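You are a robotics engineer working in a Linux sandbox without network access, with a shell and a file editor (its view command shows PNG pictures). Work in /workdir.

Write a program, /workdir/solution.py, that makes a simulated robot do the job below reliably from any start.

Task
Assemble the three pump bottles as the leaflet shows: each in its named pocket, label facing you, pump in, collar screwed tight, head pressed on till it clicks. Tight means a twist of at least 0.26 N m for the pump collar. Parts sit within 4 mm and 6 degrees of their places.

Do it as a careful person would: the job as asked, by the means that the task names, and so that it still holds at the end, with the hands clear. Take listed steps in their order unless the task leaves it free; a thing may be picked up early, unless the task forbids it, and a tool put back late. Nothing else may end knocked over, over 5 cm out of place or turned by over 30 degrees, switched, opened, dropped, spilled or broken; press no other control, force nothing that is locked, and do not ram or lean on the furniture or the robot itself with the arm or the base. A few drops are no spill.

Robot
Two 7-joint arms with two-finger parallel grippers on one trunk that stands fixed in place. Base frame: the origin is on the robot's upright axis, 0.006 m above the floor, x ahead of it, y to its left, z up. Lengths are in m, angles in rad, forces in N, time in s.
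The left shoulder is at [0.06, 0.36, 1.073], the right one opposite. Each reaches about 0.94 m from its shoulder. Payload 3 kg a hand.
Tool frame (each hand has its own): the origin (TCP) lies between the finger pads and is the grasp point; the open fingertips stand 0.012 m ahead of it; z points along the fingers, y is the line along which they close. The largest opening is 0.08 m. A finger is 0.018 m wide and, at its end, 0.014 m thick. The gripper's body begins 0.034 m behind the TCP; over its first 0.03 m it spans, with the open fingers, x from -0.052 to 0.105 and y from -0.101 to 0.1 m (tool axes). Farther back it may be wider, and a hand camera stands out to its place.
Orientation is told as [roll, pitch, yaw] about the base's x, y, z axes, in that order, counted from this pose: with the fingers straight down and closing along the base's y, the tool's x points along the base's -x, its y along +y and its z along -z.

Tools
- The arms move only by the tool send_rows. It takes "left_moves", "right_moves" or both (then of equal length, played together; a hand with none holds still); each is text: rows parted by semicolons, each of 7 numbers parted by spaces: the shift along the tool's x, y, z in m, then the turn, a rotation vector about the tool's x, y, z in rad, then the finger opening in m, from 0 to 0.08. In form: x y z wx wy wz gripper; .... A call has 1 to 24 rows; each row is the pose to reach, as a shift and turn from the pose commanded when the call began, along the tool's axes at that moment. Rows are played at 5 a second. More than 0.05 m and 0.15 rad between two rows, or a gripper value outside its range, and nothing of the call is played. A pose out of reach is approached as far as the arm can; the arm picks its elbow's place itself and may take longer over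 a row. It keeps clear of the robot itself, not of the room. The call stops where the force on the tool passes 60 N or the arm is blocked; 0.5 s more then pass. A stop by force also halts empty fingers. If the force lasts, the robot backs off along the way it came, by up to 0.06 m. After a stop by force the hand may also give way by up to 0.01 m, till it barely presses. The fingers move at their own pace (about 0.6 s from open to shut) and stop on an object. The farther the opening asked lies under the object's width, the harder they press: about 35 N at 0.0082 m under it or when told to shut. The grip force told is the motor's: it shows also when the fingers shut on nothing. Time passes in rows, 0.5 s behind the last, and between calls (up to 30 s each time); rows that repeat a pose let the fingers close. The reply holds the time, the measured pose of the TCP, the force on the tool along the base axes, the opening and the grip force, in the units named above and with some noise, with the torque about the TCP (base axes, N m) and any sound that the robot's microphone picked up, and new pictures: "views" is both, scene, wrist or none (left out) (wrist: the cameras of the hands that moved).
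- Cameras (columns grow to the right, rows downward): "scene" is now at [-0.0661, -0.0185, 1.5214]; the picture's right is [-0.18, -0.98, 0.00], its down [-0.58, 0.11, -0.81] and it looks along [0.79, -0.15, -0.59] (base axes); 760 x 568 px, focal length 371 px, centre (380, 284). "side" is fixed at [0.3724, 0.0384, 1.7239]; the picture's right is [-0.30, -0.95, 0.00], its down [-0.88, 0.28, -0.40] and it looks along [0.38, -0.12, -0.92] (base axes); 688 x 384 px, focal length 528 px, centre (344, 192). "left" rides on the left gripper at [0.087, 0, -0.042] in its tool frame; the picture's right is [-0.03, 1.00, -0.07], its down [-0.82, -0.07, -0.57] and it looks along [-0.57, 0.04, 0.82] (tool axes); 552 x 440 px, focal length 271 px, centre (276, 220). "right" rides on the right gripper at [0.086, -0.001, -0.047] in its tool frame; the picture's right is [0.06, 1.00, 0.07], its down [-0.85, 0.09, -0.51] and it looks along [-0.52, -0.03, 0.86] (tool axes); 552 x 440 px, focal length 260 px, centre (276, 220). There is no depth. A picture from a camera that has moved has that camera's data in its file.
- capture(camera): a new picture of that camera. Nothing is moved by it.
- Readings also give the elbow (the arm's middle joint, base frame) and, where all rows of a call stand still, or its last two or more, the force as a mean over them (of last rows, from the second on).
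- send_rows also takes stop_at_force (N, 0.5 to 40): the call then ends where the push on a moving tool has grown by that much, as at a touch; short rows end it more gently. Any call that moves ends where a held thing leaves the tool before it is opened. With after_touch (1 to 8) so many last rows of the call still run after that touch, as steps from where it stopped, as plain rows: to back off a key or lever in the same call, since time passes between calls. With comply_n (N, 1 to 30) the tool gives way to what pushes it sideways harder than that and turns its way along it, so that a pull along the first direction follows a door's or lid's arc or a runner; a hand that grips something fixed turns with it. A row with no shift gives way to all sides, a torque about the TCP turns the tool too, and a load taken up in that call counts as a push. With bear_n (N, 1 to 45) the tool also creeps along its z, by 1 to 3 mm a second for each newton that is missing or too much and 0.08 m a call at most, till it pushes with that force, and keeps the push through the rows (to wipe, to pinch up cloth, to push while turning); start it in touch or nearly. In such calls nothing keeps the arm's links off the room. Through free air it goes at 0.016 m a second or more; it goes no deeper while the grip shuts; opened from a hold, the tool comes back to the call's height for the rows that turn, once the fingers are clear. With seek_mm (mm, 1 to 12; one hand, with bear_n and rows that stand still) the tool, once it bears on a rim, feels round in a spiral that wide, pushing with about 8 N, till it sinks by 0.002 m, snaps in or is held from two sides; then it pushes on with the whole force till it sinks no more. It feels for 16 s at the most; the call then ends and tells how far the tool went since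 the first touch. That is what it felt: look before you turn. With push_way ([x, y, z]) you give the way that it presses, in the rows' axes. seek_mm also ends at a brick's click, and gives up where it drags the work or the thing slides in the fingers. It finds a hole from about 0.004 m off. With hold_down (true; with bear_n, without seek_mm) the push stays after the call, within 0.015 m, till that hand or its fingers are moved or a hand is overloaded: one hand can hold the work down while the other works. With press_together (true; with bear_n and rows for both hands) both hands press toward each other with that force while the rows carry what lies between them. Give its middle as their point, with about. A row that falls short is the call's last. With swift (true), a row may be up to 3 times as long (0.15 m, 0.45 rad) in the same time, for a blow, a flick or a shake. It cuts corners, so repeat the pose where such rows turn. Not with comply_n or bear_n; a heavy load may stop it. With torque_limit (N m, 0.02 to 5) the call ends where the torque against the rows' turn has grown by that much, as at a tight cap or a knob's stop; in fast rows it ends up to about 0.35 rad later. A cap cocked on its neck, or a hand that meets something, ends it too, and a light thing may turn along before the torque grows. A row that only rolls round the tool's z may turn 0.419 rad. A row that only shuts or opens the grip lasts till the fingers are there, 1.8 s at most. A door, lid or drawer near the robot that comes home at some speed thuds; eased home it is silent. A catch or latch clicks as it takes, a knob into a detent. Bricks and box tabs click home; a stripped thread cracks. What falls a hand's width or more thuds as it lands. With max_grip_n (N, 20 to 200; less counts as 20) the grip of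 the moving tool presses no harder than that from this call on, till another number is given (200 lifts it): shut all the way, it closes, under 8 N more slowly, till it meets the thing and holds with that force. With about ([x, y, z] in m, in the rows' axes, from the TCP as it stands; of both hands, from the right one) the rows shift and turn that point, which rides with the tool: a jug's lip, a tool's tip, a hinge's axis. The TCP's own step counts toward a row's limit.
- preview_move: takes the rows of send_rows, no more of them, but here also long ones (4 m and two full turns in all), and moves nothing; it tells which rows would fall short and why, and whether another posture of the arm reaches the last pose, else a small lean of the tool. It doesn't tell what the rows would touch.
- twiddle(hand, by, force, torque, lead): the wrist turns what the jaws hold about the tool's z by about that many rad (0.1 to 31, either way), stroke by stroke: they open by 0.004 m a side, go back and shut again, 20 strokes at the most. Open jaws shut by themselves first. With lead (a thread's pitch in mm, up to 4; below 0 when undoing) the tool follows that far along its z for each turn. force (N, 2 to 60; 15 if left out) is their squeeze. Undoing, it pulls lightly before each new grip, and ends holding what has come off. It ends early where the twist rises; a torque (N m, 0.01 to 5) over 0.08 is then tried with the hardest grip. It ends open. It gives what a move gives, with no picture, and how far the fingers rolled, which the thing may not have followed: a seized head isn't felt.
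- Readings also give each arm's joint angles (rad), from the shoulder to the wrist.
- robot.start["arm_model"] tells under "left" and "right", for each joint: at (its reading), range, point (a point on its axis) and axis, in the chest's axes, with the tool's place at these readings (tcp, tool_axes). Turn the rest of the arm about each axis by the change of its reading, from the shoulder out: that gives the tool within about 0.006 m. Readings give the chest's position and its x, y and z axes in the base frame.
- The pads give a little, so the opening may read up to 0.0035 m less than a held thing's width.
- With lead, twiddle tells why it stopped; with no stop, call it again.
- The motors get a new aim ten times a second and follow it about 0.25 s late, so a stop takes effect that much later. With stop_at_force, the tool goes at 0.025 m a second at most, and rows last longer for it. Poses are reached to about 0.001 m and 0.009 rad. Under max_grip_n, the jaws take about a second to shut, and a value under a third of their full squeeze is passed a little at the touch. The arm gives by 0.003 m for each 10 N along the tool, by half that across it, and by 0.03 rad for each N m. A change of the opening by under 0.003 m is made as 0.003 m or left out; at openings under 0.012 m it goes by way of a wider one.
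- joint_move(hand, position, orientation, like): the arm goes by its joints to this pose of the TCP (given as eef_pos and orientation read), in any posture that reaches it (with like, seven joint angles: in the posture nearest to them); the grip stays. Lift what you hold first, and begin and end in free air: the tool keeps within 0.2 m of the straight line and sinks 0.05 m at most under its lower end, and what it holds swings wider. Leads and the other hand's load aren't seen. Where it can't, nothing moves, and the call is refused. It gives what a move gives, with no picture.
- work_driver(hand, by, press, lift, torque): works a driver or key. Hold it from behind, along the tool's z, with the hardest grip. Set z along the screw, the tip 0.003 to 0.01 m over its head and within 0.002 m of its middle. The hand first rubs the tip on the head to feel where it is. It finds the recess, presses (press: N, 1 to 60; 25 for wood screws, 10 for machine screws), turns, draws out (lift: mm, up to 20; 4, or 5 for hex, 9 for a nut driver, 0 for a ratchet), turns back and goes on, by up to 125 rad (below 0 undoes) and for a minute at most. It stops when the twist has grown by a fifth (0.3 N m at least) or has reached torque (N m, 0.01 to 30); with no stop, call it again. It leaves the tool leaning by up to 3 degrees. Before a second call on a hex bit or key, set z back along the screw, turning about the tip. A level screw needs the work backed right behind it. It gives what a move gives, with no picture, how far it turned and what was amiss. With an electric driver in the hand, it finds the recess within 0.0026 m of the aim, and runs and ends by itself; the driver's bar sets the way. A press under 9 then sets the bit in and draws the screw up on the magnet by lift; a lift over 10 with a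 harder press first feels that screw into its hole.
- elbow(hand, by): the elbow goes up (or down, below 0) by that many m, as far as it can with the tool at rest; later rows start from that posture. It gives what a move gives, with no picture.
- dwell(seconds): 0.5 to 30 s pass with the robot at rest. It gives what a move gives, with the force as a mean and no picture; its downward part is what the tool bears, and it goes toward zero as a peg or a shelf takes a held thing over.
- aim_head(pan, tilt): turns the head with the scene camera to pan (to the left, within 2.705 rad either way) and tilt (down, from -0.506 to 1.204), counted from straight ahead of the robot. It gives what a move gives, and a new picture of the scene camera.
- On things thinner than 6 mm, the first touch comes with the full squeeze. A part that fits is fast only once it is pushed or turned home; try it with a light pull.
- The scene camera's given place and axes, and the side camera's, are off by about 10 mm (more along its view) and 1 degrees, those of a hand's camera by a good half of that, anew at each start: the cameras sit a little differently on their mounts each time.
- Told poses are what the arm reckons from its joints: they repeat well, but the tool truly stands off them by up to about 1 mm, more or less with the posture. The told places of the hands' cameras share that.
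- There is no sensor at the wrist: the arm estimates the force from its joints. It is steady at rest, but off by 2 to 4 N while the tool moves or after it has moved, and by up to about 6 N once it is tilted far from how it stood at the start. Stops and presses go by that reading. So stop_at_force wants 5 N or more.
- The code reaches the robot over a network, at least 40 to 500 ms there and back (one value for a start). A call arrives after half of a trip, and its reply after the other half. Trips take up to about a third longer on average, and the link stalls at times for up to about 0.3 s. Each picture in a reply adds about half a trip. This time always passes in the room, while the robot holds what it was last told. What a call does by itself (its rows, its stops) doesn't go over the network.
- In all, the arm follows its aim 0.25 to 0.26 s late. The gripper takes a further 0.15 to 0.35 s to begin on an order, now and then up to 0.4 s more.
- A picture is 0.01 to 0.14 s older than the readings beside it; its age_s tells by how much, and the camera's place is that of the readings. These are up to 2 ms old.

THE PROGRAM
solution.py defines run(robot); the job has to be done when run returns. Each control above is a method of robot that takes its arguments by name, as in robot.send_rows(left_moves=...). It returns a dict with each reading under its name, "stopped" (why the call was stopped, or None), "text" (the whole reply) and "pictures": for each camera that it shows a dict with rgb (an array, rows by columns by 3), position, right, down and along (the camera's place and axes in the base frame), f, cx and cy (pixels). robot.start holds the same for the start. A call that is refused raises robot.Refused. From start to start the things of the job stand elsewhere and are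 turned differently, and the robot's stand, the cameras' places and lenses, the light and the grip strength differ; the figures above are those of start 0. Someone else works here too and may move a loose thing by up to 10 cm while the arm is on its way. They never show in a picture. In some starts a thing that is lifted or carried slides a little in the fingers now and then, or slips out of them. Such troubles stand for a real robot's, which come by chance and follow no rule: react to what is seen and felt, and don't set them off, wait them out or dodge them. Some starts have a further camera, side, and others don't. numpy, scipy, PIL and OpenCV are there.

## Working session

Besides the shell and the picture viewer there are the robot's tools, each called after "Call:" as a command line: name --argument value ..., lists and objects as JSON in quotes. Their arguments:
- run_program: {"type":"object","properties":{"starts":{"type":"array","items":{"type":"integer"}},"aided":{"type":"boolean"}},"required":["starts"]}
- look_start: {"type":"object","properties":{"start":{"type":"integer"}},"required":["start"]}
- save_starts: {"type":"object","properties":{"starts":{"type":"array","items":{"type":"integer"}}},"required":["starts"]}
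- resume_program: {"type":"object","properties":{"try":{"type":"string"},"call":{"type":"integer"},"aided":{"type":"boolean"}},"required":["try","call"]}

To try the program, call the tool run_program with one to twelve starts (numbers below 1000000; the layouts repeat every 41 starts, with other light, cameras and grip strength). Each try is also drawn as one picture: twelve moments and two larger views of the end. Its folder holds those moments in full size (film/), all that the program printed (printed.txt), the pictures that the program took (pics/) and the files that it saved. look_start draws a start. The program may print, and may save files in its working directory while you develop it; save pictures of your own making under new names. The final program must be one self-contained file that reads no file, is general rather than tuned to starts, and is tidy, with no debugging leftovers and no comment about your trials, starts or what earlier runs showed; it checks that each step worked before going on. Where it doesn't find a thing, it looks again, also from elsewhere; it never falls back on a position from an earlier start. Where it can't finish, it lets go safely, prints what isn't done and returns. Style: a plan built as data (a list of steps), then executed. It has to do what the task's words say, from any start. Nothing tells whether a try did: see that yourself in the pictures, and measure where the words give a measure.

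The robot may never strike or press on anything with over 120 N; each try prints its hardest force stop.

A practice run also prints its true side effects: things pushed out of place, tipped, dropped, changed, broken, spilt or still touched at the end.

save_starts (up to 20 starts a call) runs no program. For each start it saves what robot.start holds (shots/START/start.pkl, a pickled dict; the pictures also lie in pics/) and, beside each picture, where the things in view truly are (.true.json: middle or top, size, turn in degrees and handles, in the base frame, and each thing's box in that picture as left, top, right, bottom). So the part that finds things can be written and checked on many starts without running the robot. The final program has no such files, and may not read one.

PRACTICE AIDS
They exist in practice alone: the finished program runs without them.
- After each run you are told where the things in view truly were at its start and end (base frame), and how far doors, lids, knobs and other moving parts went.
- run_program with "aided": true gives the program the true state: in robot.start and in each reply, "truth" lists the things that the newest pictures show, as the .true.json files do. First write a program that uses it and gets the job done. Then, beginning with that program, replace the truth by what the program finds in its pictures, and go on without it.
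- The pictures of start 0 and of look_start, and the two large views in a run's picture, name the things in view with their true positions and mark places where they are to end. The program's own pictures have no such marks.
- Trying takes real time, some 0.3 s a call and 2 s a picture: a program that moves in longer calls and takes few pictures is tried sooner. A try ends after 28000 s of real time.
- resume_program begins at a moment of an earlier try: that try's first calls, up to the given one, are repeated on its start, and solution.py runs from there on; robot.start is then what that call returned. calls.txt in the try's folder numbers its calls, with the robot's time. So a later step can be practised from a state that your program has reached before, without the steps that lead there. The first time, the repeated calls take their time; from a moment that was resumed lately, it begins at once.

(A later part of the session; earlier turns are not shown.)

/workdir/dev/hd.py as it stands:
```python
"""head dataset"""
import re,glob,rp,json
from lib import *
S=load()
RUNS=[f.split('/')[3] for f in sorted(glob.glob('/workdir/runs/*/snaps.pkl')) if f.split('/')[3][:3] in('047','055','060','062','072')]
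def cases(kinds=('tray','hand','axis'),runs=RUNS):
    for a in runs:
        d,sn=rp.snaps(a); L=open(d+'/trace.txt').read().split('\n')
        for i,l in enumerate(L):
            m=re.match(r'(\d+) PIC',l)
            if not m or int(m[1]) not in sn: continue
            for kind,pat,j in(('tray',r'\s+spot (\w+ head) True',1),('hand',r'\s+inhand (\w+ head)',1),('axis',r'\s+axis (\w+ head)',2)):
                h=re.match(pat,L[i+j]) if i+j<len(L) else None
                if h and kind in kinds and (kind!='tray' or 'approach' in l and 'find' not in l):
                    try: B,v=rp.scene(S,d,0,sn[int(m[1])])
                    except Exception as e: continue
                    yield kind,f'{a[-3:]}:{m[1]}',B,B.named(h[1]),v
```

```bash
cd /workdir && cat src/70_job.py
```

```text
# ---------------------------------------------------------------- the steps of the job

STROKE, FREE_THREAD = 2.35, 10.0
LEAST_TWIST, TIGHT_ENOUGH, TIGHT = 0.26, 0.40, 0.48
STIFFNESS = 3600
SEAT_HEIGHTS = {"pump": BOTTLE_TOP, "collar": BOTTLE_TOP - COLLAR_LOOSE, "head": BOTTLE_TOP + STEM_TOP - HEAD_DEPTH}


def neck_height(bottle):
    """How high the TCP is over a bottle's foot when the fingers hold its collar, with the palm clear of the stem."""
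    return (BOTTLE_TOP + STEM_TOP) * bottle.scale - 0.029


class Job(Hands):
    def __init__(self, robot):
        super().__init__(robot)
        self.viewpoints = itertools.cycle([(0, 0, 0), (0.04, 0.05, -0.04), (-0.03, -0.05, 0.03), (0.06, -0.03, 0.02)])
        self.chosen, self.turned, self.holder_slides = {}, dict.fromkeys(ROW, 0.0), False

    def survey(self):
        bench = self.bench = Bench()
        offset, views = next(self.viewpoints), []
        for arm, sides in ((self.right, (-0.05, -0.3)), (self.left, (0.18, 0.45))):
            arm.balance, arm.mount_error, arm.opening = None, np.zeros(6), WIDE_OPEN
            for side in sides:
                self.travel(arm, tool_pose(np.add((0.62, side, 1.1), offset), lean=-0.15))
                views.append(arm.picture())
        views.sort(key=lambda view: view.eye[1])
        bench.find_holder(views)
        bench.find_parts(views[2:], views[:2])
        bench.map_table(views)
        bottles = [thing for thing in bench.things if thing.kind == "bottle"]
        among_bottles = np.mean([bottle.at for bottle in bottles], axis=0) + 0.06 * Z
        views += self.look(among_bottles, (-1.1, 0, 1.1), arms=[self.left])
        views += self.look(bench.holder.at, (0.5,), arms=[self.right])
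        views += self.look(bench.tray.at + 0.06 * Z, yaw_of(bench.tray.pose) + np.array([2.4, 1.5]), 0.25,
                           arms=[self.right])
        bench.calibrate(views, 0.03)
        bench.map_table(views)
        bench.set_height(self.touch_table(), views)
        bench.bottle_spots = np.array([bottle.at for bottle in bottles])
        for thing in (bench.holder, *bottles):
            self.find_front(thing, views)

    def touch_table(self):
        """The table's height, from a light touch of the shut fingers on a bare spot."""
        bench, arm = self.bench, self.right
        spots = GROUND[bench.room > 0.03][::5] + bench.table * Z
        for spot in spots[np.argsort(norm(spots - bench.holder.at + 0.15 * X + 0.1 * Y))]:
            tool = tool_pose(spot + FINGERTIP * Z)
            if path_cost(bench, arm, rising(shifted(tool, 0.012 * Z), 0.05), 0, ()) < 0.15:
                arm.opening = 0.0
                self.travel(arm, shifted(tool, 0.06 * Z))
                arm.feel(shifted(tool, 0.02 * Z))
                if arm.feel(shifted(tool, -0.012 * Z), force=6, step=0.002) and arm.is_at(tool, 0.008):
                    arm.send([STILL] * 6, bear_n=7)
                    height = arm.pose[2, 3] - FINGERTIP
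                    arm.move(shifted(tool, HOVER * Z))
                    return height
                break
        raise Trouble("the table was not felt where it is seen")

    def face_holder(self):
        bench = self.bench
        place = next((place for place in holder_places(bench, self.left, self.right)[:40]
                      if plan_transfer(bench, self.arms, bench.holder, Seat(None, place))), None)
        if place is None:
            raise Trouble("there is no room to turn the holder")
        if place is not bench.holder.pose:
            self.bring(bench.holder, Seat(None, place))
        views = self.look_from_front(bench.holder.at)
        bench.holder.lost = not bench.spot(bench.holder, views)
        evidence, bench.order = bench.read_plates(views)
        if bench.holder.lost or evidence[0] <= 0:
            self.find(bench.holder)
            raise Trouble("the name plates are not to be seen in front")

    def look_from_front(self, target, azimuths=(0,)):
        return self.look(target, np.add(azimuths, wrap(yaw_of(self.bench.holder.pose) - FACING_ROBOT)), pitch=0.75)

    def bring(self, part, seat, stopovers=3):
        """Get a part onto its seat, if need be by way of other places."""
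        if seat.support and part.lost and apart(part.pose, seat.pose) < 0.02:
            part.rests_on = seat.support
            if not self.sits(part, seat, self.look_from_front(seat.pose[:3, 3], (0.5, -0.5))):
                part.rests_on = None
        if seat.support and part.rests_on is seat.support:
            return
        try:
            self.take(part, seat)
            self.deliver()
        except OutOfReach:
            stop = stopovers and part.shape.falls and plan_stopover(self.bench, self.arms, part, seat)
            if not stop:
                raise
            was_lying = part.lying
            self.take(part, stop)
            self.deliver()
            part.lost = was_lying
            self.bring(part, seat, stopovers - 1)

    def bottle_at(self, place):
        return self.bench.named(f"{self.bench.order[ROW.index(place)]} bottle")

    def seat_bottle(self, place):
        bench, bottle = self.bench, self.bottle_at(place)
        self.bring(bottle, Seat(bench.holder, bench.pocket(place)))
        views = self.look_from_front(bottle.at + 0.05 * Z)
        bench.spot(bench.holder, views)
        self.find_front(bottle, views)
        if abs(yaw_of(inverse(bench.holder.pose) @ bottle.pose)) > 0.1:
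            bottle.rests_on = None
            raise Trouble("the label does not face the front")

    def seat_for(self, kind, place):
        return Seat(self.bottle_at(place), pose(self.bench.scale * SEAT_HEIGHTS[kind] * Z))

    def mount(self, kind, place):
        """Put the handiest loose part of a kind on a bottle."""
        bench, seat = self.bench, self.seat_for(kind, place)
        part = self.chosen.get((kind, place))
        if part is None or not (part.lost or part.rests_on is seat.support):
            self.chosen[kind, place] = None
            costs = {part: transfer_cost(bench, self.arms, part, seat)
                     for part in bench.things if part.kind == kind and part not in self.chosen.values()}
            part = self.chosen[kind, place] = min(costs, key=costs.get)
            if kind == "collar" and costs[part] > AWKWARD:
                with contextlib.suppress(OutOfReach):
                    self.rake(part, place)
                self.deliver()
        self.bring(part, seat)

    def rake(self, collar, place):
        """Draw a collar away from the rack with the tube of a pump."""
        bench, pump = self.bench, self.chosen["pump", place]
        goal = rake_goal(bench, self.arms, collar, self.seat_for("collar", place))
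        plan_rake(bench, self.right, inverse(tool_pose(PUMP_GRIP * Z)), collar, goal)
        arm = self.take(pump, self.seat_for("pump", place), [self.right])
        outside, over, *stroke = plan_rake(bench, arm, arm.held_pose, collar, goal)
        self.travel(arm, outside)
        arm.move(over, step=0.015)
        view, planned = arm.picture(), collar.at - pump.to_base(-TUBE_LENGTH * Z)
        bench.spot_in_hand(arm, view)
        if bench.spot(collar, [view]):
            change = collar.at - pump.to_base(-TUBE_LENGTH * Z) - planned
            arm.settle(shifted(over, change))
            arm.move(*(shifted(corner, change) for corner in stroke), step=0.006)
        arm.move(outside, step=0.015)
        collar.pose, collar.failed_grips = pose(goal), ()
        collar.lost = not bench.spot(collar, [arm.picture()])

    def reach_neck(self, arm, bottle, yaw, lean=0.0):
        """Bring the open fingers around the neck of a bottle in the holder; returns their pose."""
        bench, height = self.bench, neck_height(bottle)
        arm.opening = COLLAR_WIDTH * bench.scale + 0.01
        self.travel(arm, tool_pose(bottle.at + (height + 0.055) * Z, yaw, lean))
        view = arm.picture()
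        bench.holder.lost = not (bench.spot(bench.holder, [view]) and bench.spot(bottle, [view]))
        if bench.holder.lost:
            raise Trouble("the holder is not where it was")
        tool = tool_pose(bottle.at + height * Z, yaw, lean)
        arm.settle(shifted(tool, 0.05 * Z))
        arm.reach(tool, bottle.name)
        return tool

    def steady(self, place):
        """Hold an outer bottle with the hand on its side, leaning away from the other hand, if there is room."""
        bench, bottle, arm = self.bench, self.bottle_at(place), self.arms[place > 0]
        attitude = yaw_of(bench.holder.pose) - FACING_ROBOT - 1.15 * arm.sign, 0.5
        path = rising(tool_pose(bottle.at + neck_height(bottle) * Z, *attitude), HOVER)
        if path_cost(bench, arm, path, 0.06, (bottle, *bench.load(bottle))) < 3:
            self.reach_neck(arm, bottle, *attitude)
            arm.grip((COLLAR_WIDTH if self.turned[place] else NECK_WIDTH) * bench.scale, bottle.name)
            arm.steadying = True

    def screw_collar(self, place):
        bench, bottle, collar = self.bench, self.bottle_at(place), self.chosen["collar", place]
        sunk = min(COLLAR_LOOSE + THREAD_PITCH * self.turned[place] / (2 * np.pi), COLLAR_TIGHT)
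        collar.pose = bottle.pose @ pose(bench.scale * (BOTTLE_TOP - sunk) * Z)
        if place and self.holder_slides:
            self.steady(-place)
        free = [arm for arm in self.arms if not arm.steadying]
        neck, front = bottle.at + neck_height(bottle) * Z, yaw_of(bench.holder.pose) - FACING_ROBOT
        sweeps = {arm: front - arm.sign * np.pi / 2 + np.linspace(STROKE, -STROKE, 5) / 2 for arm in free}
        arm = min(free, key=lambda arm: 0.3 * arm.is_at(arm.home)
                  + max(arm.strain(tool_pose(neck, yaw)) for yaw in sweeps[arm]))
        start, idle = self.reach_neck(arm, bottle, sweeps[arm][0]), [arm.twist]
        for _ in range(12):
            arm.grip(COLLAR_WIDTH * bench.scale, collar.name)
            idle.append(arm.twist)
            self.turned[place] += STROKE
            if self.turned[place] < FREE_THREAD:
                tight = self.run_down(arm, idle)
            else:
                tight = self.tighten(arm, np.median(idle), watch=len(free) > 1)
            arm.release()
            arm.roll_to(start)
            if tight:
                self.let_go(arm, collar, Seat(bottle, pose(bench.scale * (BOTTLE_TOP - COLLAR_TIGHT) * Z)))
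                self.back_off()
                return
        raise Trouble("the collar does not get tight")

    @staticmethod
    def run_down(arm, idle):
        """One brisk stroke along the free part of the thread."""
        rows = [((0.002 + THREAD_PITCH * turn / (2 * np.pi)) * Z, turn * Z) for turn in np.linspace(0, STROKE, 9)]
        arm.send([*rows, (rows[-1][0] - rows[0][0], rows[-1][1])], torque_limit=0.6)
        idle.append(arm.twist)

    def tighten(self, arm, idle, watch):
        """Turn in small steps, bearing down so that the holder stays; tells whether the twist reached its measure.

        A watched holder that is seen to turn along is borne down on harder, and turned back in the end.
        """
        holder = self.bench.holder
        turned, twists, stops, drags, placed = 0, [0] * 6, 0, 0, holder.pose
        bearing_down = [(press / STIFFNESS * Z, 0 * Z) for press in (15, 25, 35)]
        arm.send(bearing_down)
        while turned < STROKE and drags < 2 and np.mean(twists[-3:]) < TIGHT and np.mean(twists[-6:]) < TIGHT_ENOUGH:
            seated = drags or np.mean(twists[-4:]) > 0.15 or np.mean(twists[-2:]) > 0.15 or twists[-1] > 0.22
            press = min(40, arm.reading("finger_force")) + 8 * drags if seated else 27
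            missing = press - arm.reading("ft_force")[2]
            step = 0.1 if not seated else 0.035 if missing < 7 else 0.01
            if arm.send([(np.clip(missing / STIFFNESS, -0.004, 0.004) * Z, step * Z)]):
                stops += 1
                if stops > 2 or arm.send(bearing_down):
                    raise Trouble("the hand was stopped on the collar")
            turned += step
            twists.append(arm.twist - idle)
            if watch and len(twists) % 3 == 0:
                drags += self.holder_drag(arm, holder.pose) > 0.05
        arm.send([(0 * Z, -0.015 * Z)] * 5, bear_n=1)
        dragged = watch and self.holder_drag(arm, placed)
        if dragged > 0.06:
            arm.send([(0 * Z, -turn * Z) for turn in np.linspace(0, dragged + 0.03, 10)])
            self.bench.move(holder, placed)
            known, self.holder_slides = self.holder_slides, True
            if not known and np.mean(twists[-3:]) < TIGHT:
                raise Trouble("the holder turns along")
        return turned < STROKE and np.mean(twists[-3:]) > LEAST_TWIST

    def holder_drag(self, arm, since):
        """How far a new picture shows the holder turned along from an earlier pose."""
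        self.bench.spot(self.bench.holder, [arm.picture()], least=0)
        return -yaw_of(inverse(since) @ self.bench.holder.pose)

    def press_head(self, place):
        """Press a head home and level with the shut fingertips, and feel its height."""
        bench, head, seat = self.bench, self.chosen["head", place], self.seat_for("head", place)
        top = seat.pose[:3, 3] + (HEAD_TOP * bench.scale + FINGERTIP) * Z
        ways = [(arm, tool_pose(top, yaw_of(seat.pose) - FACING_ROBOT, lean)) for arm in self.arms for lean in LEANS]
        arm, tool = min(ways, key=lambda way: strain_cost(way[0].strain(shifted(way[1], 0.03 * Z)))
                        + way[0].is_at(way[0].home) + 30 * tilt_of(way[1] @ FINGERS_DOWN))
        arm.opening = 0.0
        self.travel(arm, shifted(tool, 0.03 * Z))
        arm.move(shifted(tool, 0.012 * Z), step=0.01)
        for step in (0.002, 0.003):
            arm.feel(shifted(tool, -0.004 * Z))
            arm.shove(step)
            proud = arm.pose[2, 3] - top[2]
            if proud < 0.003:
                break
        arm.move(shifted(tool, 0.03 * Z), step=0.01)
        if abs(proud) > 0.003 or not self.sits(head, seat, [arm.picture()]):
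            raise Trouble("the head does not go home")

    def aim_spout(self, place):
        """Turn a head on its stem, if its spout does not point to the front."""
        head, seat, size = self.chosen["head", place], self.seat_for("head", place), self.bench.scale
        tool = tool_pose(HEAD_GRIP * size * Z, -FACING_ROBOT)
        for _ in range(3):
            if abs(yaw_of(inverse(seat.pose) @ head.pose)) < 0.05:
                return
            arm = min(self.arms, key=lambda arm: arm.strain(seat.pose @ tool) + 0.3 * arm.is_at(arm.home))
            arm.opening = HEAD_WIDTH * size + 0.012
            self.travel(arm, shifted(head.pose @ tool, 0.04 * Z))
            arm.reach(head.pose @ tool, head.name)
            arm.grip(HEAD_WIDTH * size, head.name)
            arm.move(seat.pose @ tool)
            self.let_go(arm, head, seat)
        raise Trouble("the spout does not turn to the front")

    def inspect(self):
        """See the whole set from two sides: the spouts in front, and every part in its place."""
        bench = self.bench
        views = self.look_from_front(bench.holder.at + 0.09 * Z, (0.5, -0.5))
        if not bench.spot(bench.holder, views):
            self.find(bench.holder)
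            raise Trouble("the holder is not where it was")
        for place in ROW:
            head, seat = self.chosen["head", place], self.seat_for("head", place)
            if self.sits(head, seat, views) and abs(yaw_of(inverse(seat.pose) @ head.pose)) > 0.07:
                self.aim_spout(place)
                raise Trouble("a spout had to be turned")
        for part in bench.load(bench.holder):
            seen = fitted(part, part.pose, views, bench.things, FLOATING)
            if part.shape is not PUMP and (seen.agreement < SEEN or norm(seen.at - part.at) > 0.004):
                raise Trouble(f"the {part.name} does not sit as it should")


@dataclass(frozen=True)
class Step:
    what: str
    action: object
    arguments: tuple = ()
    any_order: bool = False


POCKETS = dict(zip(ROW, ("left", "middle", "right")))
PLAN = [Step("look over the table", Job.survey),
        Step("set the holder with its name plates to the front", Job.face_holder),
        *(Step(f"stand the {POCKETS[place]} bottle in its pocket", Job.seat_bottle, (place,), any_order=True)
          for place in ROW[::-1]),
        *(Step(f"put the {POCKETS[place]} pump in", Job.mount, ("pump", place)) for place in ROW),
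        *(step for place in ROW for step in (
            Step(f"lay the {POCKETS[place]} collar on", Job.mount, ("collar", place)),
            Step(f"screw the {POCKETS[place]} collar tight", Job.screw_collar, (place,)))),
        *(step for place in ROW for step in (
            Step(f"put the {POCKETS[place]} head on", Job.mount, ("head", place)),
            Step(f"press the {POCKETS[place]} head home", Job.press_head, (place,)),
            Step(f"point the {POCKETS[place]} spout to the front", Job.aim_spout, (place,)))),
        Step("check the finished set", Job.inspect)]
ATTEMPTS = 5


def carry_out(job, step):
    """Try a step, and again after a trouble; tells whether it was done."""
    for _ in range(ATTEMPTS):
        try:
            job.catch_up()
            step.action(job, *step.arguments)
            job.left.wary = job.right.wary = False
            return True
        except Trouble as trouble:
            print(f"Trying to {step.what}: {trouble}.")
            job.back_off()
    return False


def run(robot):
    job, undone = Job(robot), list(PLAN)
    while undone:
        due = list(itertools.takewhile(lambda step: step.any_order, undone)) or undone[:1]
        done = next((step for step in due if carry_out(job, step)), None)
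        if done is None:
            break
        undone.remove(done)
    job.withdraw()
    print(f"Not done: {'; '.join(step.what for step in undone)}." if undone else "The three bottles are assembled.")
```

```bash
cd /workdir && cat src/60_hands.py; cat dev/z9.py; cat resume.sh; cat dev/trace.py
```

```text
# ---------------------------------------------------------------- looking, taking and putting

@contextlib.contextmanager
def trying(transfer, part):
    """Note a grip that ends in a trouble, so that another is preferred the next time."""
    try:
        yield
    except Trouble:
        part.failed_grips += (transfer.tool,)
        raise


def take_anew(arm, why):
    """The trouble that sends a held part back to where it came from, for a fresh grip."""
    arm.transfer.seat = arm.transfer.origin
    return Trouble(f"the {arm.held.name} {why} and is taken anew")


class Hands:
    """The two arms at the bench. One works at a time, while the other waits aside or steadies the work."""

    def __init__(self, robot):
        self.arms = self.left, self.right = Arm(robot, "left"), Arm(robot, "right")
        self.bench = Bench()
        self.glances = itertools.cycle((0, 0.4, -0.4))

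    def park(self, *arms):
        for arm in arms:
            if not arm.is_at(arm.home):
                arm.move(*route(self.bench, arm, arm.gate))
                arm.fold()

    def travel(self, arm, goal):
        self.park(*(other for other in self.arms if other is not arm and not other.steadying))
        arm.move(*route(self.bench, arm, goal))
        arm.keep_elbow_up()

    def look(self, target, azimuths, distance=0.28, pitch=0.6, arms=None):
        """Pictures of a point from those of these directions that a hand can get to."""
        views = []
        for azimuth in azimuths:
            options = []
            for arm in arms or [arm for arm in self.arms if arm.held] or self.arms:
                if not arm.held:
                    arm.opening = WIDE_OPEN
                nearest = itertools.islice(vantages(self.bench, arm, target, distance, azimuth, pitch), 3)
                options += [(cost + apart(tool, arm.pose) + apart(tool, arm.home), arm, tool) for cost, tool in nearest]
            if options:
                _, arm, tool = min(options, key=lambda option: option[0])
                self.travel(arm, tool)
                views.append(arm.picture())
        return views

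    def find_front(self, thing, views):
        """Turn a bottle's or the holder's frame to its label or its name plates, with more looks if need be."""
        bench, looked_at = self.bench, set()
        while True:
            if thing is bench.holder:
                evidence, bench.order = bench.read_plates(views)
            else:
                evidence = bench.read_label(thing, views) + thing.blank_sides
            azimuths = wrap(yaw_of(thing.pose) + np.pi / 2 + thing.shape.period * np.arange(len(evidence)))
            doubtful = set(np.flatnonzero(evidence > -0.5))
            if evidence.max() > 1 or len(doubtful) == 1 or doubtful <= looked_at:
                break
            side = min(doubtful - looked_at, key=lambda side: abs(azimuths[side]) - evidence[side])
            looked_at.add(side)
            views = views + self.look(thing.at + 0.03 * Z, [0.75 * azimuths[side]], pitch=0.8)
        thing.pose = thing.pose @ pose(turn=evidence.argmax() * thing.shape.period * Z)
        thing.blank_sides = np.roll(np.clip(evidence, -0.4, 0), -evidence.argmax())

    def find(self, thing):
        """Look for a thing that is not where it was, from several sides."""
        bench = self.bench
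        thing.lost, thing.blank_sides = True, 0.0
        middle = upright(*thing.at[:2], bench.table)
        views = self.look(middle[:3, 3], np.add((0.6, -0.6), next(self.glances)), 0.36, 0.45)
        if not bench.spot_anywhere(thing, views, middle, 0.18):
            raise Trouble(f"the {thing.name} is not to be found")
        if thing.kind in ("holder", "bottle") and not bench.load(thing) and not thing.lying:
            self.find_front(thing, views)

    def approach(self, part, seat, arms):
        """Bring an open hand over a part, and see that the part is still there and the way to it clear."""
        bench = self.bench
        for least in (CLEARLY_SEEN if part.shape is HOLDER else SEEN, SEEN, SEEN, SEEN):
            if part.lost:
                self.find(part.rests_on if part.shape is PUMP and part.rests_on is bench.tray else part)
            transfer = plan_transfer(bench, arms, part, seat)
            if transfer is None:
                raise OutOfReach(f"no hand can bring the {part.name} to its place")
            arm, planned = transfer.arm, part.pose
            arm.opening = transfer.opening
            with trying(transfer, part):
                self.travel(arm, transfer.path[-1])
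            view = arm.picture()
            if part.rests_on is bench.tray:
                bench.refresh_tray(view)
            part.lost = not bench.spot(part, [view], least=least)
            gaps = bench.clearance(part.pose @ inverse(planned) @ transfer.path, arm.opening, (part,))
            if not part.lost and apart(part.pose, planned) < 0.005 and gaps.min() >= 0:
                return transfer
        with trying(transfer, part):
            raise Trouble(f"the {part.name} does not stay in its place")

    def take(self, part, seat, arms=None):
        """Pick a part up in a way that suits its seat."""
        transfer = self.approach(part, seat, arms or self.arms)
        arm, grip = transfer.arm, part.pose @ transfer.tool
        with trying(transfer, part):
            arm.move(shifted(grip, HOVER * transfer.way), step=0.025)
            arm.reach(grip, part.name)
            arm.grip(transfer.width, part.name)
        arm.held, arm.held_pose, arm.transfer, part.rests_on = part, inverse(arm.pose) @ part.pose, transfer, None
        arm.move(shifted(grip, (handling_of(part).lift or HOVER) * transfer.way), step=0.012)
        return arm

    def deliver(self):
        """Put what is held where it was meant to go."""
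        for arm in self.arms:
            if arm.held:
                self.put(arm, arm.transfer.seat)

    def present(self, arm, seat):
        """Bring the held part over its seat, and line the two up by the camera."""
        bench, entry = self.bench, handling_of(arm.held).entry * Z
        for _ in range(4):
            self.travel(arm, shifted(seat.pose, entry) @ inverse(arm.held_pose))
            if not seat.support:
                return
            view = arm.picture()
            bench.spot_in_hand(arm, view)
            if not all(bench.spot(each, [view]) for each in dict.fromkeys((bench.holder, seat.support))):
                self.find(bench.holder)
            goal = shifted(seat.pose, entry) @ inverse(arm.held_pose)
            if arm.is_at(goal, 0.005):
                arm.settle(goal)
                return
        raise Trouble(f"the {arm.held.name} does not line up with its place")

    def put(self, arm, seat):
        """Lower the held part onto its seat by touch, and let go."""
        part, highest = arm.held, seat.pose[2, 3] + handling_of(arm.held).proud
        self.present(arm, seat)
        goal = seat.pose @ inverse(arm.held_pose)
        if part.shape is HEAD and seat.support:
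            self.push_onto_stem(arm, goal, seat.support)
        else:
            self.lower(arm, shifted(goal, -0.004 * Z), highest)
        self.let_go(arm, part, seat)

    @staticmethod
    def lower(arm, goal, highest):
        """Lower the held part till it is home; if it lands too high, feel round, then try a little to each side."""
        part = arm.held
        if arm.feel(goal, force=7) and part.at[2] > highest:
            arm.seek()
        if part.at[2] > highest and part.kind == "bottle" and arm.transfer.seat.support:
            raise take_anew(arm, "does not go into its pocket")
        for way in yaw_of(goal) + np.pi * np.array([0, 1, 0.5, -0.5]):
            if part.at[2] > highest:
                beside = shifted(goal, 0.003 * level(way))
                arm.hop(beside, arm.pose[2, 3] + 0.005)
                arm.feel(beside, force=7)
        if part.at[2] > highest:
            raise Trouble(f"the {part.name} does not go home")

    def push_onto_stem(self, arm, goal, bottle):
        """Touch the stem with the rim of the held head, then around its middle, and shove where it sinks in.

        A stiff head hardly sinks at a light touch, so a slight dip is tried with a firmer one.
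        """
        def touch(ahead, aside, height):
            tool = shifted(goal, 0.0013 * (ahead * np.cross(Z, goal[:3, 1]) + aside * goal[:3, 1]))
            arm.hop(tool, height)
            if not arm.feel(shifted(tool, -0.007 * Z), force=6, step=0.002):
                raise take_anew(arm, "does not meet the stem")
            return arm.pose[2, 3]

        def soundings():
            for spot in grid:
                yield spot, 0.0009
            deepest = grid[np.argmax(np.exp(-cdist(grid, grid) ** 2) @ (depths - np.median(depths)))]
            yield from [(deepest, 0.0005)] * 3

        grid = sorted(itertools.product(range(-3, 4), ROW), key=lambda spot: np.hypot(spot[0] - 0.1, 1.6 * spot[1]))
        rim, depths = touch(0, 3.5, goal[2, 3] + 0.015), []
        for aim, enough in soundings():
            if 0.00025 < rim - touch(*aim, rim + 0.003) < 0.0009:
                arm.feel(shifted(arm.pose, -0.025 * Z), force=float(arm.reading("finger_force")) / 3, step=0.002)
            depths.append(rim - arm.pose[2, 3])
            if depths[-1] < enough:
                continue
            if arm.clicked or arm.shove(0.002) or (arm.pose[2, 3] > rim - 0.003 and arm.shove(0.003)):
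                return
            if self.pulls_along(arm, bottle, rim + 0.006 - arm.pose[2, 3]):
                return
            rim, before = touch(0, 3.5, rim + 0.005), rim
            if abs(before - rim) > 0.0015:
                break
        raise take_anew(arm, "does not go onto the stem")

    def pulls_along(self, arm, bottle, lift):
        """Try a held head with a light pull: if the bottle's collar comes along, set it down again."""
        bench, low = self.bench, arm.pose
        collar = next(part for part in bench.load(bottle) if part.shape is COLLAR)
        bench.spot(bench.holder, [arm.picture()])
        arm.move(shifted(low, lift * Z), step=0.004)
        seen = bench.spot_on_axis(collar, shifted(collar.pose, 0.004 * Z), [arm.picture()])
        fast = seen.at[2] > collar.at[2] + 0.0035
        if fast:
            arm.feel(low)
        return fast

    def let_go(self, arm, part, seat):
        """Open the hand, and see from a little higher that the part stays on its seat and not on a pad."""
        grip, part.rests_on, part.lost = arm.pose, seat.support, True
        arm.release()
        for wipe in (0, 0.008, -0.008):
            if wipe:
                arm.feel(grip)
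                arm.feel(grip @ pose(wipe * X))
            arm.move(shifted(grip, 0.018 * Z), step=0.01)
            if self.sits(part, seat, [arm.picture()]):
                arm.move(within_reach(arm, shifted(grip, HOVER * Z)), step=0.02)
                return
        raise Trouble(f"the {part.name} does not sit in its place")

    def sits(self, part, seat, views):
        """Whether the pictures show a part on its seat."""
        bench, part.pose = self.bench, seat.pose
        if seat.support:
            bench.holder.lost = not bench.spot(bench.holder, views)
            seen = bench.spot_on_axis(part, seat.pose, views)
            part.lost = seen.agreement < SEEN or norm(seen.at - part.at) > handling_of(part).proud
            part.pose = part.pose if part.lost else upright(*part.at, yaw_of(seen.pose))
        else:
            part.lost = not bench.spot(part, views)
        return not part.lost

    def back_off(self):
        """After a trouble, lift the working hand clear."""
        for arm in self.arms:
            with contextlib.suppress(Trouble):
                if not arm.is_at(arm.home):
                    if not arm.held and arm.opening == 0:
                        arm.release()
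                    if arm.pose[2, 3] < self.bench.table + 0.28:
                        arm.feel(shifted(arm.pose, HOVER * way_out(self.bench, arm)), force=30)

    def catch_up(self):
        """Find the holder if it may have moved, and put down what is still held."""
        holder = self.bench.holder
        if holder and (holder.lost or self.bench.load(holder) and any(arm.wary for arm in self.arms)):
            self.find(holder)
        self.deliver()

    def withdraw(self):
        """Set down what is still held where it came from, and take the hands away."""
        for arm in sorted(self.arms, key=lambda arm: not arm.held):
            with contextlib.suppress(Trouble):
                if arm.held:
                    self.put(arm, arm.transfer.origin)
            with contextlib.suppress(Trouble):
                if arm.held:
                    arm.feel(shifted(arm.pose, -0.3 * Z))
                    arm.release()
            self.back_off()
            with contextlib.suppress(Trouble):
                self.park(arm)
from hd import *
import time
d,sn=rp.snaps('073_start329')
s=next(x for n,x in sn.items() if x['held'] and 'head' in x['held'] and sum(t[0].endswith('head') and t[3]=='pump tray' for t in x['things'])==1)
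def v329(n,w):
    f=f'/workdir/runs/070_start329/pics/{n}_right'
    return rp.scene(S,d,0,dict(s,pic=dict(json.load(open(f+'.json')),file=f+'.png'),width=w,held=None))
def rep(tag,ok,h): print(tag,ok,h.name,'%.2f'%h.agreement,h.to_base((0,-.01275,.011)),'up',h.pose[2,:3].round(1),'%.0fs'%(time.time()-t0),flush=True)
if __name__=='__main__':
    B=v329(454,.033)[0]; h=B.named(s['held']); o=next(t for t in B.things if t.kind=='head' and t.rests_on is B.tray); h.lost=True; ims=[]; t0=time.time()
    def pic(v): ims.append(cv2.resize(overlay(S,v,[h,o],B.things,s=2,crop=(h.at+o.at)/2,size=(330,330)),(330,330)))
    V=[v329(n,.08)[1] for n in(463,465)]; rep('far',B.spot_anywhere(h,V,S.upright(.66,-.33,B.table),.18),h)
    v=v329(468,.06)[1]; rep(468,B.spot(h,[v]),h); rep(468,B.spot(o,[v]),o); pic(v)
    pickle.dump({t.name:t.pose for t in (h,o)},open('/tmp/p1.pkl','wb'))
    v=v329(475,.033)[1]; rep(475,B.spot(h,[v]),h);  p=o.pose; rep(475,B.spot(o,[v]),o); pic(v); o.pose=p; o.lost=True
    V=[v329(n,.08)[1] for n in(477,479)]; rep('far',B.spot_anywhere(o,V,S.upright(.66,-.3,B.table),.18),o)
    for n in(482,484): v=v329(n,.033)[1]; rep(n,B.spot(o,[v]),o); pic(v)
    pickle.dump({t.name:t.pose for t in (h,o)},open('/tmp/p2.pkl','wb'))
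    grid(ims,4)
#!/bin/bash
# resume.sh rundir from to
cd /workdir; ./build.sh; python - "$@" >> solution.py <<'PY'
import sys,zlib,base64
d,a,b=sys.argv[1:4]
print('_STATE=%r\n_FROM=%s;_TO=%s'%(base64.b64encode(zlib.compress(open(f'runs/{d}/state_{int(a):02d}.pkl','rb').read(),9)),a,b))
PY
grep "== STEP $2 " runs/$1/trace.txt; wc -c solution.py

# ======== dev only
import pickle as _pk, time as _tm, traceback as _tb, sys as _sys
np.set_printoptions(precision=4,suppress=True,linewidth=200)
class _T:
    n=0; clock=0; truth=[]; f=None; log=[]; job=None
def _say(*a):
    if _T.f: print(*a,file=_T.f,flush=True)
def _where():
    f=_sys._getframe(2); o=[]
    while f:
        n=f.f_code.co_name
        if n in('carry_out','run'): break
        if n not in('send','play','w') and n[0] not in '<_': o.append(n)
        f=f.f_back
    return '.'.join(o[:3][::-1])
class _Proxy:
    def __init__(s,r): s.r=r; s.start=r.start; s.Refused=r.Refused
    def __getattr__(s,name):
        def call(**k):
            if globals().get('_DROP') and name=='send_rows': _drop(k)
            try: r=getattr(s.r,name)(**k)
            except s.Refused as e: _T.log.append((name,str(e))); _say('REFUSED',e); raise
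            _T.n+=1
            _T.log.append((name,{**r,'pictures':{c:{a:b for a,b in p.items() if a!='rgb'} for c,p in r.get('pictures',{}).items()}}))
            if name=='capture': _T.truth=r.get('truth') or []; _say(_T.n,'PIC',k['camera'],_where()); return r
            h=k.get('hand') or('left' if 'left_moves' in k else 'right'); _T.clock=r['clock']
            ex=[l[:110] for l in r['text'].split('\n') if not l.startswith(('clock','left_','right_','chest','stops so far','head pan','left joints','right joints'))]
            ex=['TOUCH' if 'the push' in e or 'by as much' in e else e for e in ex]
            _say(_T.n,r['clock'],h[0],_where(),r[h+'_eef_pos'],r[h+'_orientation'],'F',r[h+'_ft_force'],'M',r[h+'_moment'][2],'w',r[h+'_width'],round(r[h+'_finger_force']),*ex)
            return r
        return call
_dropped=set()
def _drop(k):
    arm=next((a for a in _T.job.arms if a.held and a.side+'_moves' in k),None)
    f=_sys._getframe(); names=[]
    while f: names.append(f.f_code.co_name); f=f.f_back
    if not arm or arm.held.kind not in _DROP or arm.held.name in _dropped or 'present' not in names: return
    _dropped.add(arm.held.name); rows=[r.split() for r in k[arm.side+'_moves'].split(';')]
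    at=np.random.default_rng(int(_T.clock*10)).integers(len(rows)); rows=(rows+[list(rows[-1]) for _ in range(9)])[:min(at+9,24)]
    for r in rows[at:at+3]: r[6]='%.4f'%min(.08,arm.width+.012)
    for i in range(at+7,len(rows)): rows[i]=rows[at+6]
    k[arm.side+'_moves']='; '.join(' '.join(r) for r in rows); _say('DROP',arm.held.name,at,len(rows))
_KEY={'holder':'holder','bottle':'bottle','pump':'dip','collar':'collar','head':'head','tray':'pump tray'}
_MID={'holder':(0,0,.018),'bottle':(0,0,.058),'pump':(0,0,-.036),'collar':(0,0,.0085),'head':(0,-.01275,.011),'tray':(0,0,.06)}
def _err(t):
    c=t.to_base(_MID[t.kind]); C=[x for x in _T.truth if (t.name.split()[0] if t.kind=='bottle' else _KEY[t.kind]) in x['name']]
    if not C: return 'no truth'
    x=min(C,key=lambda x:norm(c-x['centre']))
    return 'err %s yaw %.0f tilt %.0f/%s'%(((c-x['centre'])*1e3).round(1),np.degrees(wrap(yaw_of(t.pose)-np.radians(x['yaw']))) if t.shape.period else 0,np.degrees(tilt_of(t.pose)),x['tilt'])
def _wrap(o,name,after=None,before=None):
    f=o[name] if isinstance(o,dict) else getattr(o,name)
    def w(*a,**k):
        b=before(*a) if before else None; t=_tm.process_time(); r=f(*a,**k)
        if after: after(r,b,_tm.process_time()-t,*a)
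        return r
    o.__setitem__(name,w) if isinstance(o,dict) else setattr(o,name,w)
_wrap(Bench,'spot',lambda r,b,dt,s,t,*a:_say('   spot',t.name,r,'%.2f'%t.agreement,'moved',((t.at-b[:3,3])*1e3).round(1),'%.1f'%np.degrees(wrap(yaw_of(t.pose)-yaw_of(b))),_err(t),'%.1fs'%dt),lambda s,t,*a:t.pose)
def _ih(r,b,dt,s,arm,v):
    d=arm.held_pose@inverse(b); _say('   inhand',arm.held.name,'%.2f'%arm.held.agreement,(d[:3,3]*1e3).round(1),np.degrees(turn_of(d)).round(1),_err(arm.held),'%.1fs'%dt)
_wrap(Bench,'spot_in_hand',_ih,lambda s,arm,v:arm.held_pose)
_wrap(Bench,'set_height',lambda r,b,dt,s,h,v:_say('   table %.4f seen %.4f scale %.3f'%(h,b,s.scale),[round(x['size'][0]/(.26 if 'holder' in x['name'] else .27),3) for x in _T.truth if 'holder' in x['name'] or x['name']=='pump tray'],*[a.mount_error*1e3 for a in _T.job.arms]),lambda s,h,v:s.table)
_wrap(Bench,'read_label',lambda r,b,dt,s,t,v:_say('   label',t.name,r.round(1)))
_wrap(Bench,'read_plates',lambda r,b,dt,s,v:_say('   plates',r[0].round(1),r[1]))
_wrap(globals(),'plan_transfer',lambda r,b,dt,B,A,p,*a:_say('   plan',p.name,r and '%s cost %.1f lean %.1f at %s way %s'%(r.arm.side,r.cost,tilt_of(r.tool@FINGERS_DOWN),r.tool[:3,3],r.way.round(1)),'%.1fs'%dt))
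_wrap(Bench,'spot_on_axis',lambda r,b,dt,s,t,f,v:_say('   axis',t.name,'%.2f'%r.agreement,((r.at-f[:3,3])*1e3).round(1),'%.1f'%np.degrees(yaw_of(inverse(f)@r.pose)),_err(r)))
def _fi(r,b,dt,t,*a):
    if _sys._getframe(2).f_code.co_name=='inspect': _say('   final',t.name,'%.2f'%r.agreement,((r.at-t.at)*1e3).round(1),'%.1f'%np.degrees(yaw_of(inverse(_T.job.bench.holder.pose)@r.pose)),_err(r))
_wrap(globals(),'fitted',_fi)
def _step(job,step):
    _T.job=job; _say('== STEP',PLAN.index(step),step.what,'after call',_T.n)
    if not globals().get('_REPLAY'): _save(job,'state_%02d.pkl'%PLAN.index(step))
def _shapes(): return {'h':HOLDER,'p':PUMP,'c':COLLAR,'d':HEAD,'t':PUMP_TRAY,**BOTTLES,**{k:v for k,v in globals().items() if isinstance(v,type) and v.__module__==Job.__module__}}
def _save(job,fn):
    K={id(v):k for k,v in _shapes().items()}
    class P(_pk.Pickler):
        def persistent_id(s,o): return 'robot' if isinstance(o,_Proxy) else 'reply' if isinstance(o,dict) and 'pictures' in o else K.get(id(o))
    try: P(open(fn,'wb')).dump(job.__dict__)
    except Exception as e: _say('no state',e)
def _load(fn,robot):
    class U(_pk.Unpickler):
        def persistent_load(s,k): return robot if k=='robot' else robot.start if k=='reply' else _shapes()[k]
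    job=Job.__new__(Job); job.__dict__.update(U(fn).load()); job.bench.__dict__.setdefault('bottle_spots',np.array([t.at for t in job.bench.things if t.kind=='bottle' and not t.rests_on]).reshape(-1,3)); return job
_wrap(globals(),'carry_out',None,_step)
_print=print
def print(*a,**k):
    _print(*a,**k)
    if 'file' not in k: _say('!!',*a)
_run=run
def run(robot):
    _T.f=_T.f or open('trace.txt','w')
    try:
        if globals().get('_STATE'):
            import io,base64,zlib
            job=_load(io.BytesIO(zlib.decompress(base64.b64decode(_STATE))),_Proxy(robot))
            job.glances=itertools.cycle((0,.4,-.4))
            for a in job.arms: a.wary=a.steadying=False; job.__dict__.setdefault('holder_slides',False); a.gate=tool_pose((.56,.42*a.sign,1.1)); a.aim=a.pose; a.opening=0. if a.held else min(a.width,.08)
            if globals().get('_EXTRA'): _T.job=job; _EXTRA(job)
            for step in PLAN[_FROM:_TO]:
                if not carry_out(job,step): break
        else:
            if globals().get('_TO'): del PLAN[_TO:]
            _run(_Proxy(robot))
    except Exception:
        if globals().get('_REPLAY'): raise
        print(_tb.format_exc()[-700:])
    finally:
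        if not globals().get('_REPLAY'): _pk.dump((dict(robot.start),_T.log),open('log.pkl','wb'))
    print('clock',_T.clock,'calls',_T.n,'cpu %.0f'%_tm.process_time())
```

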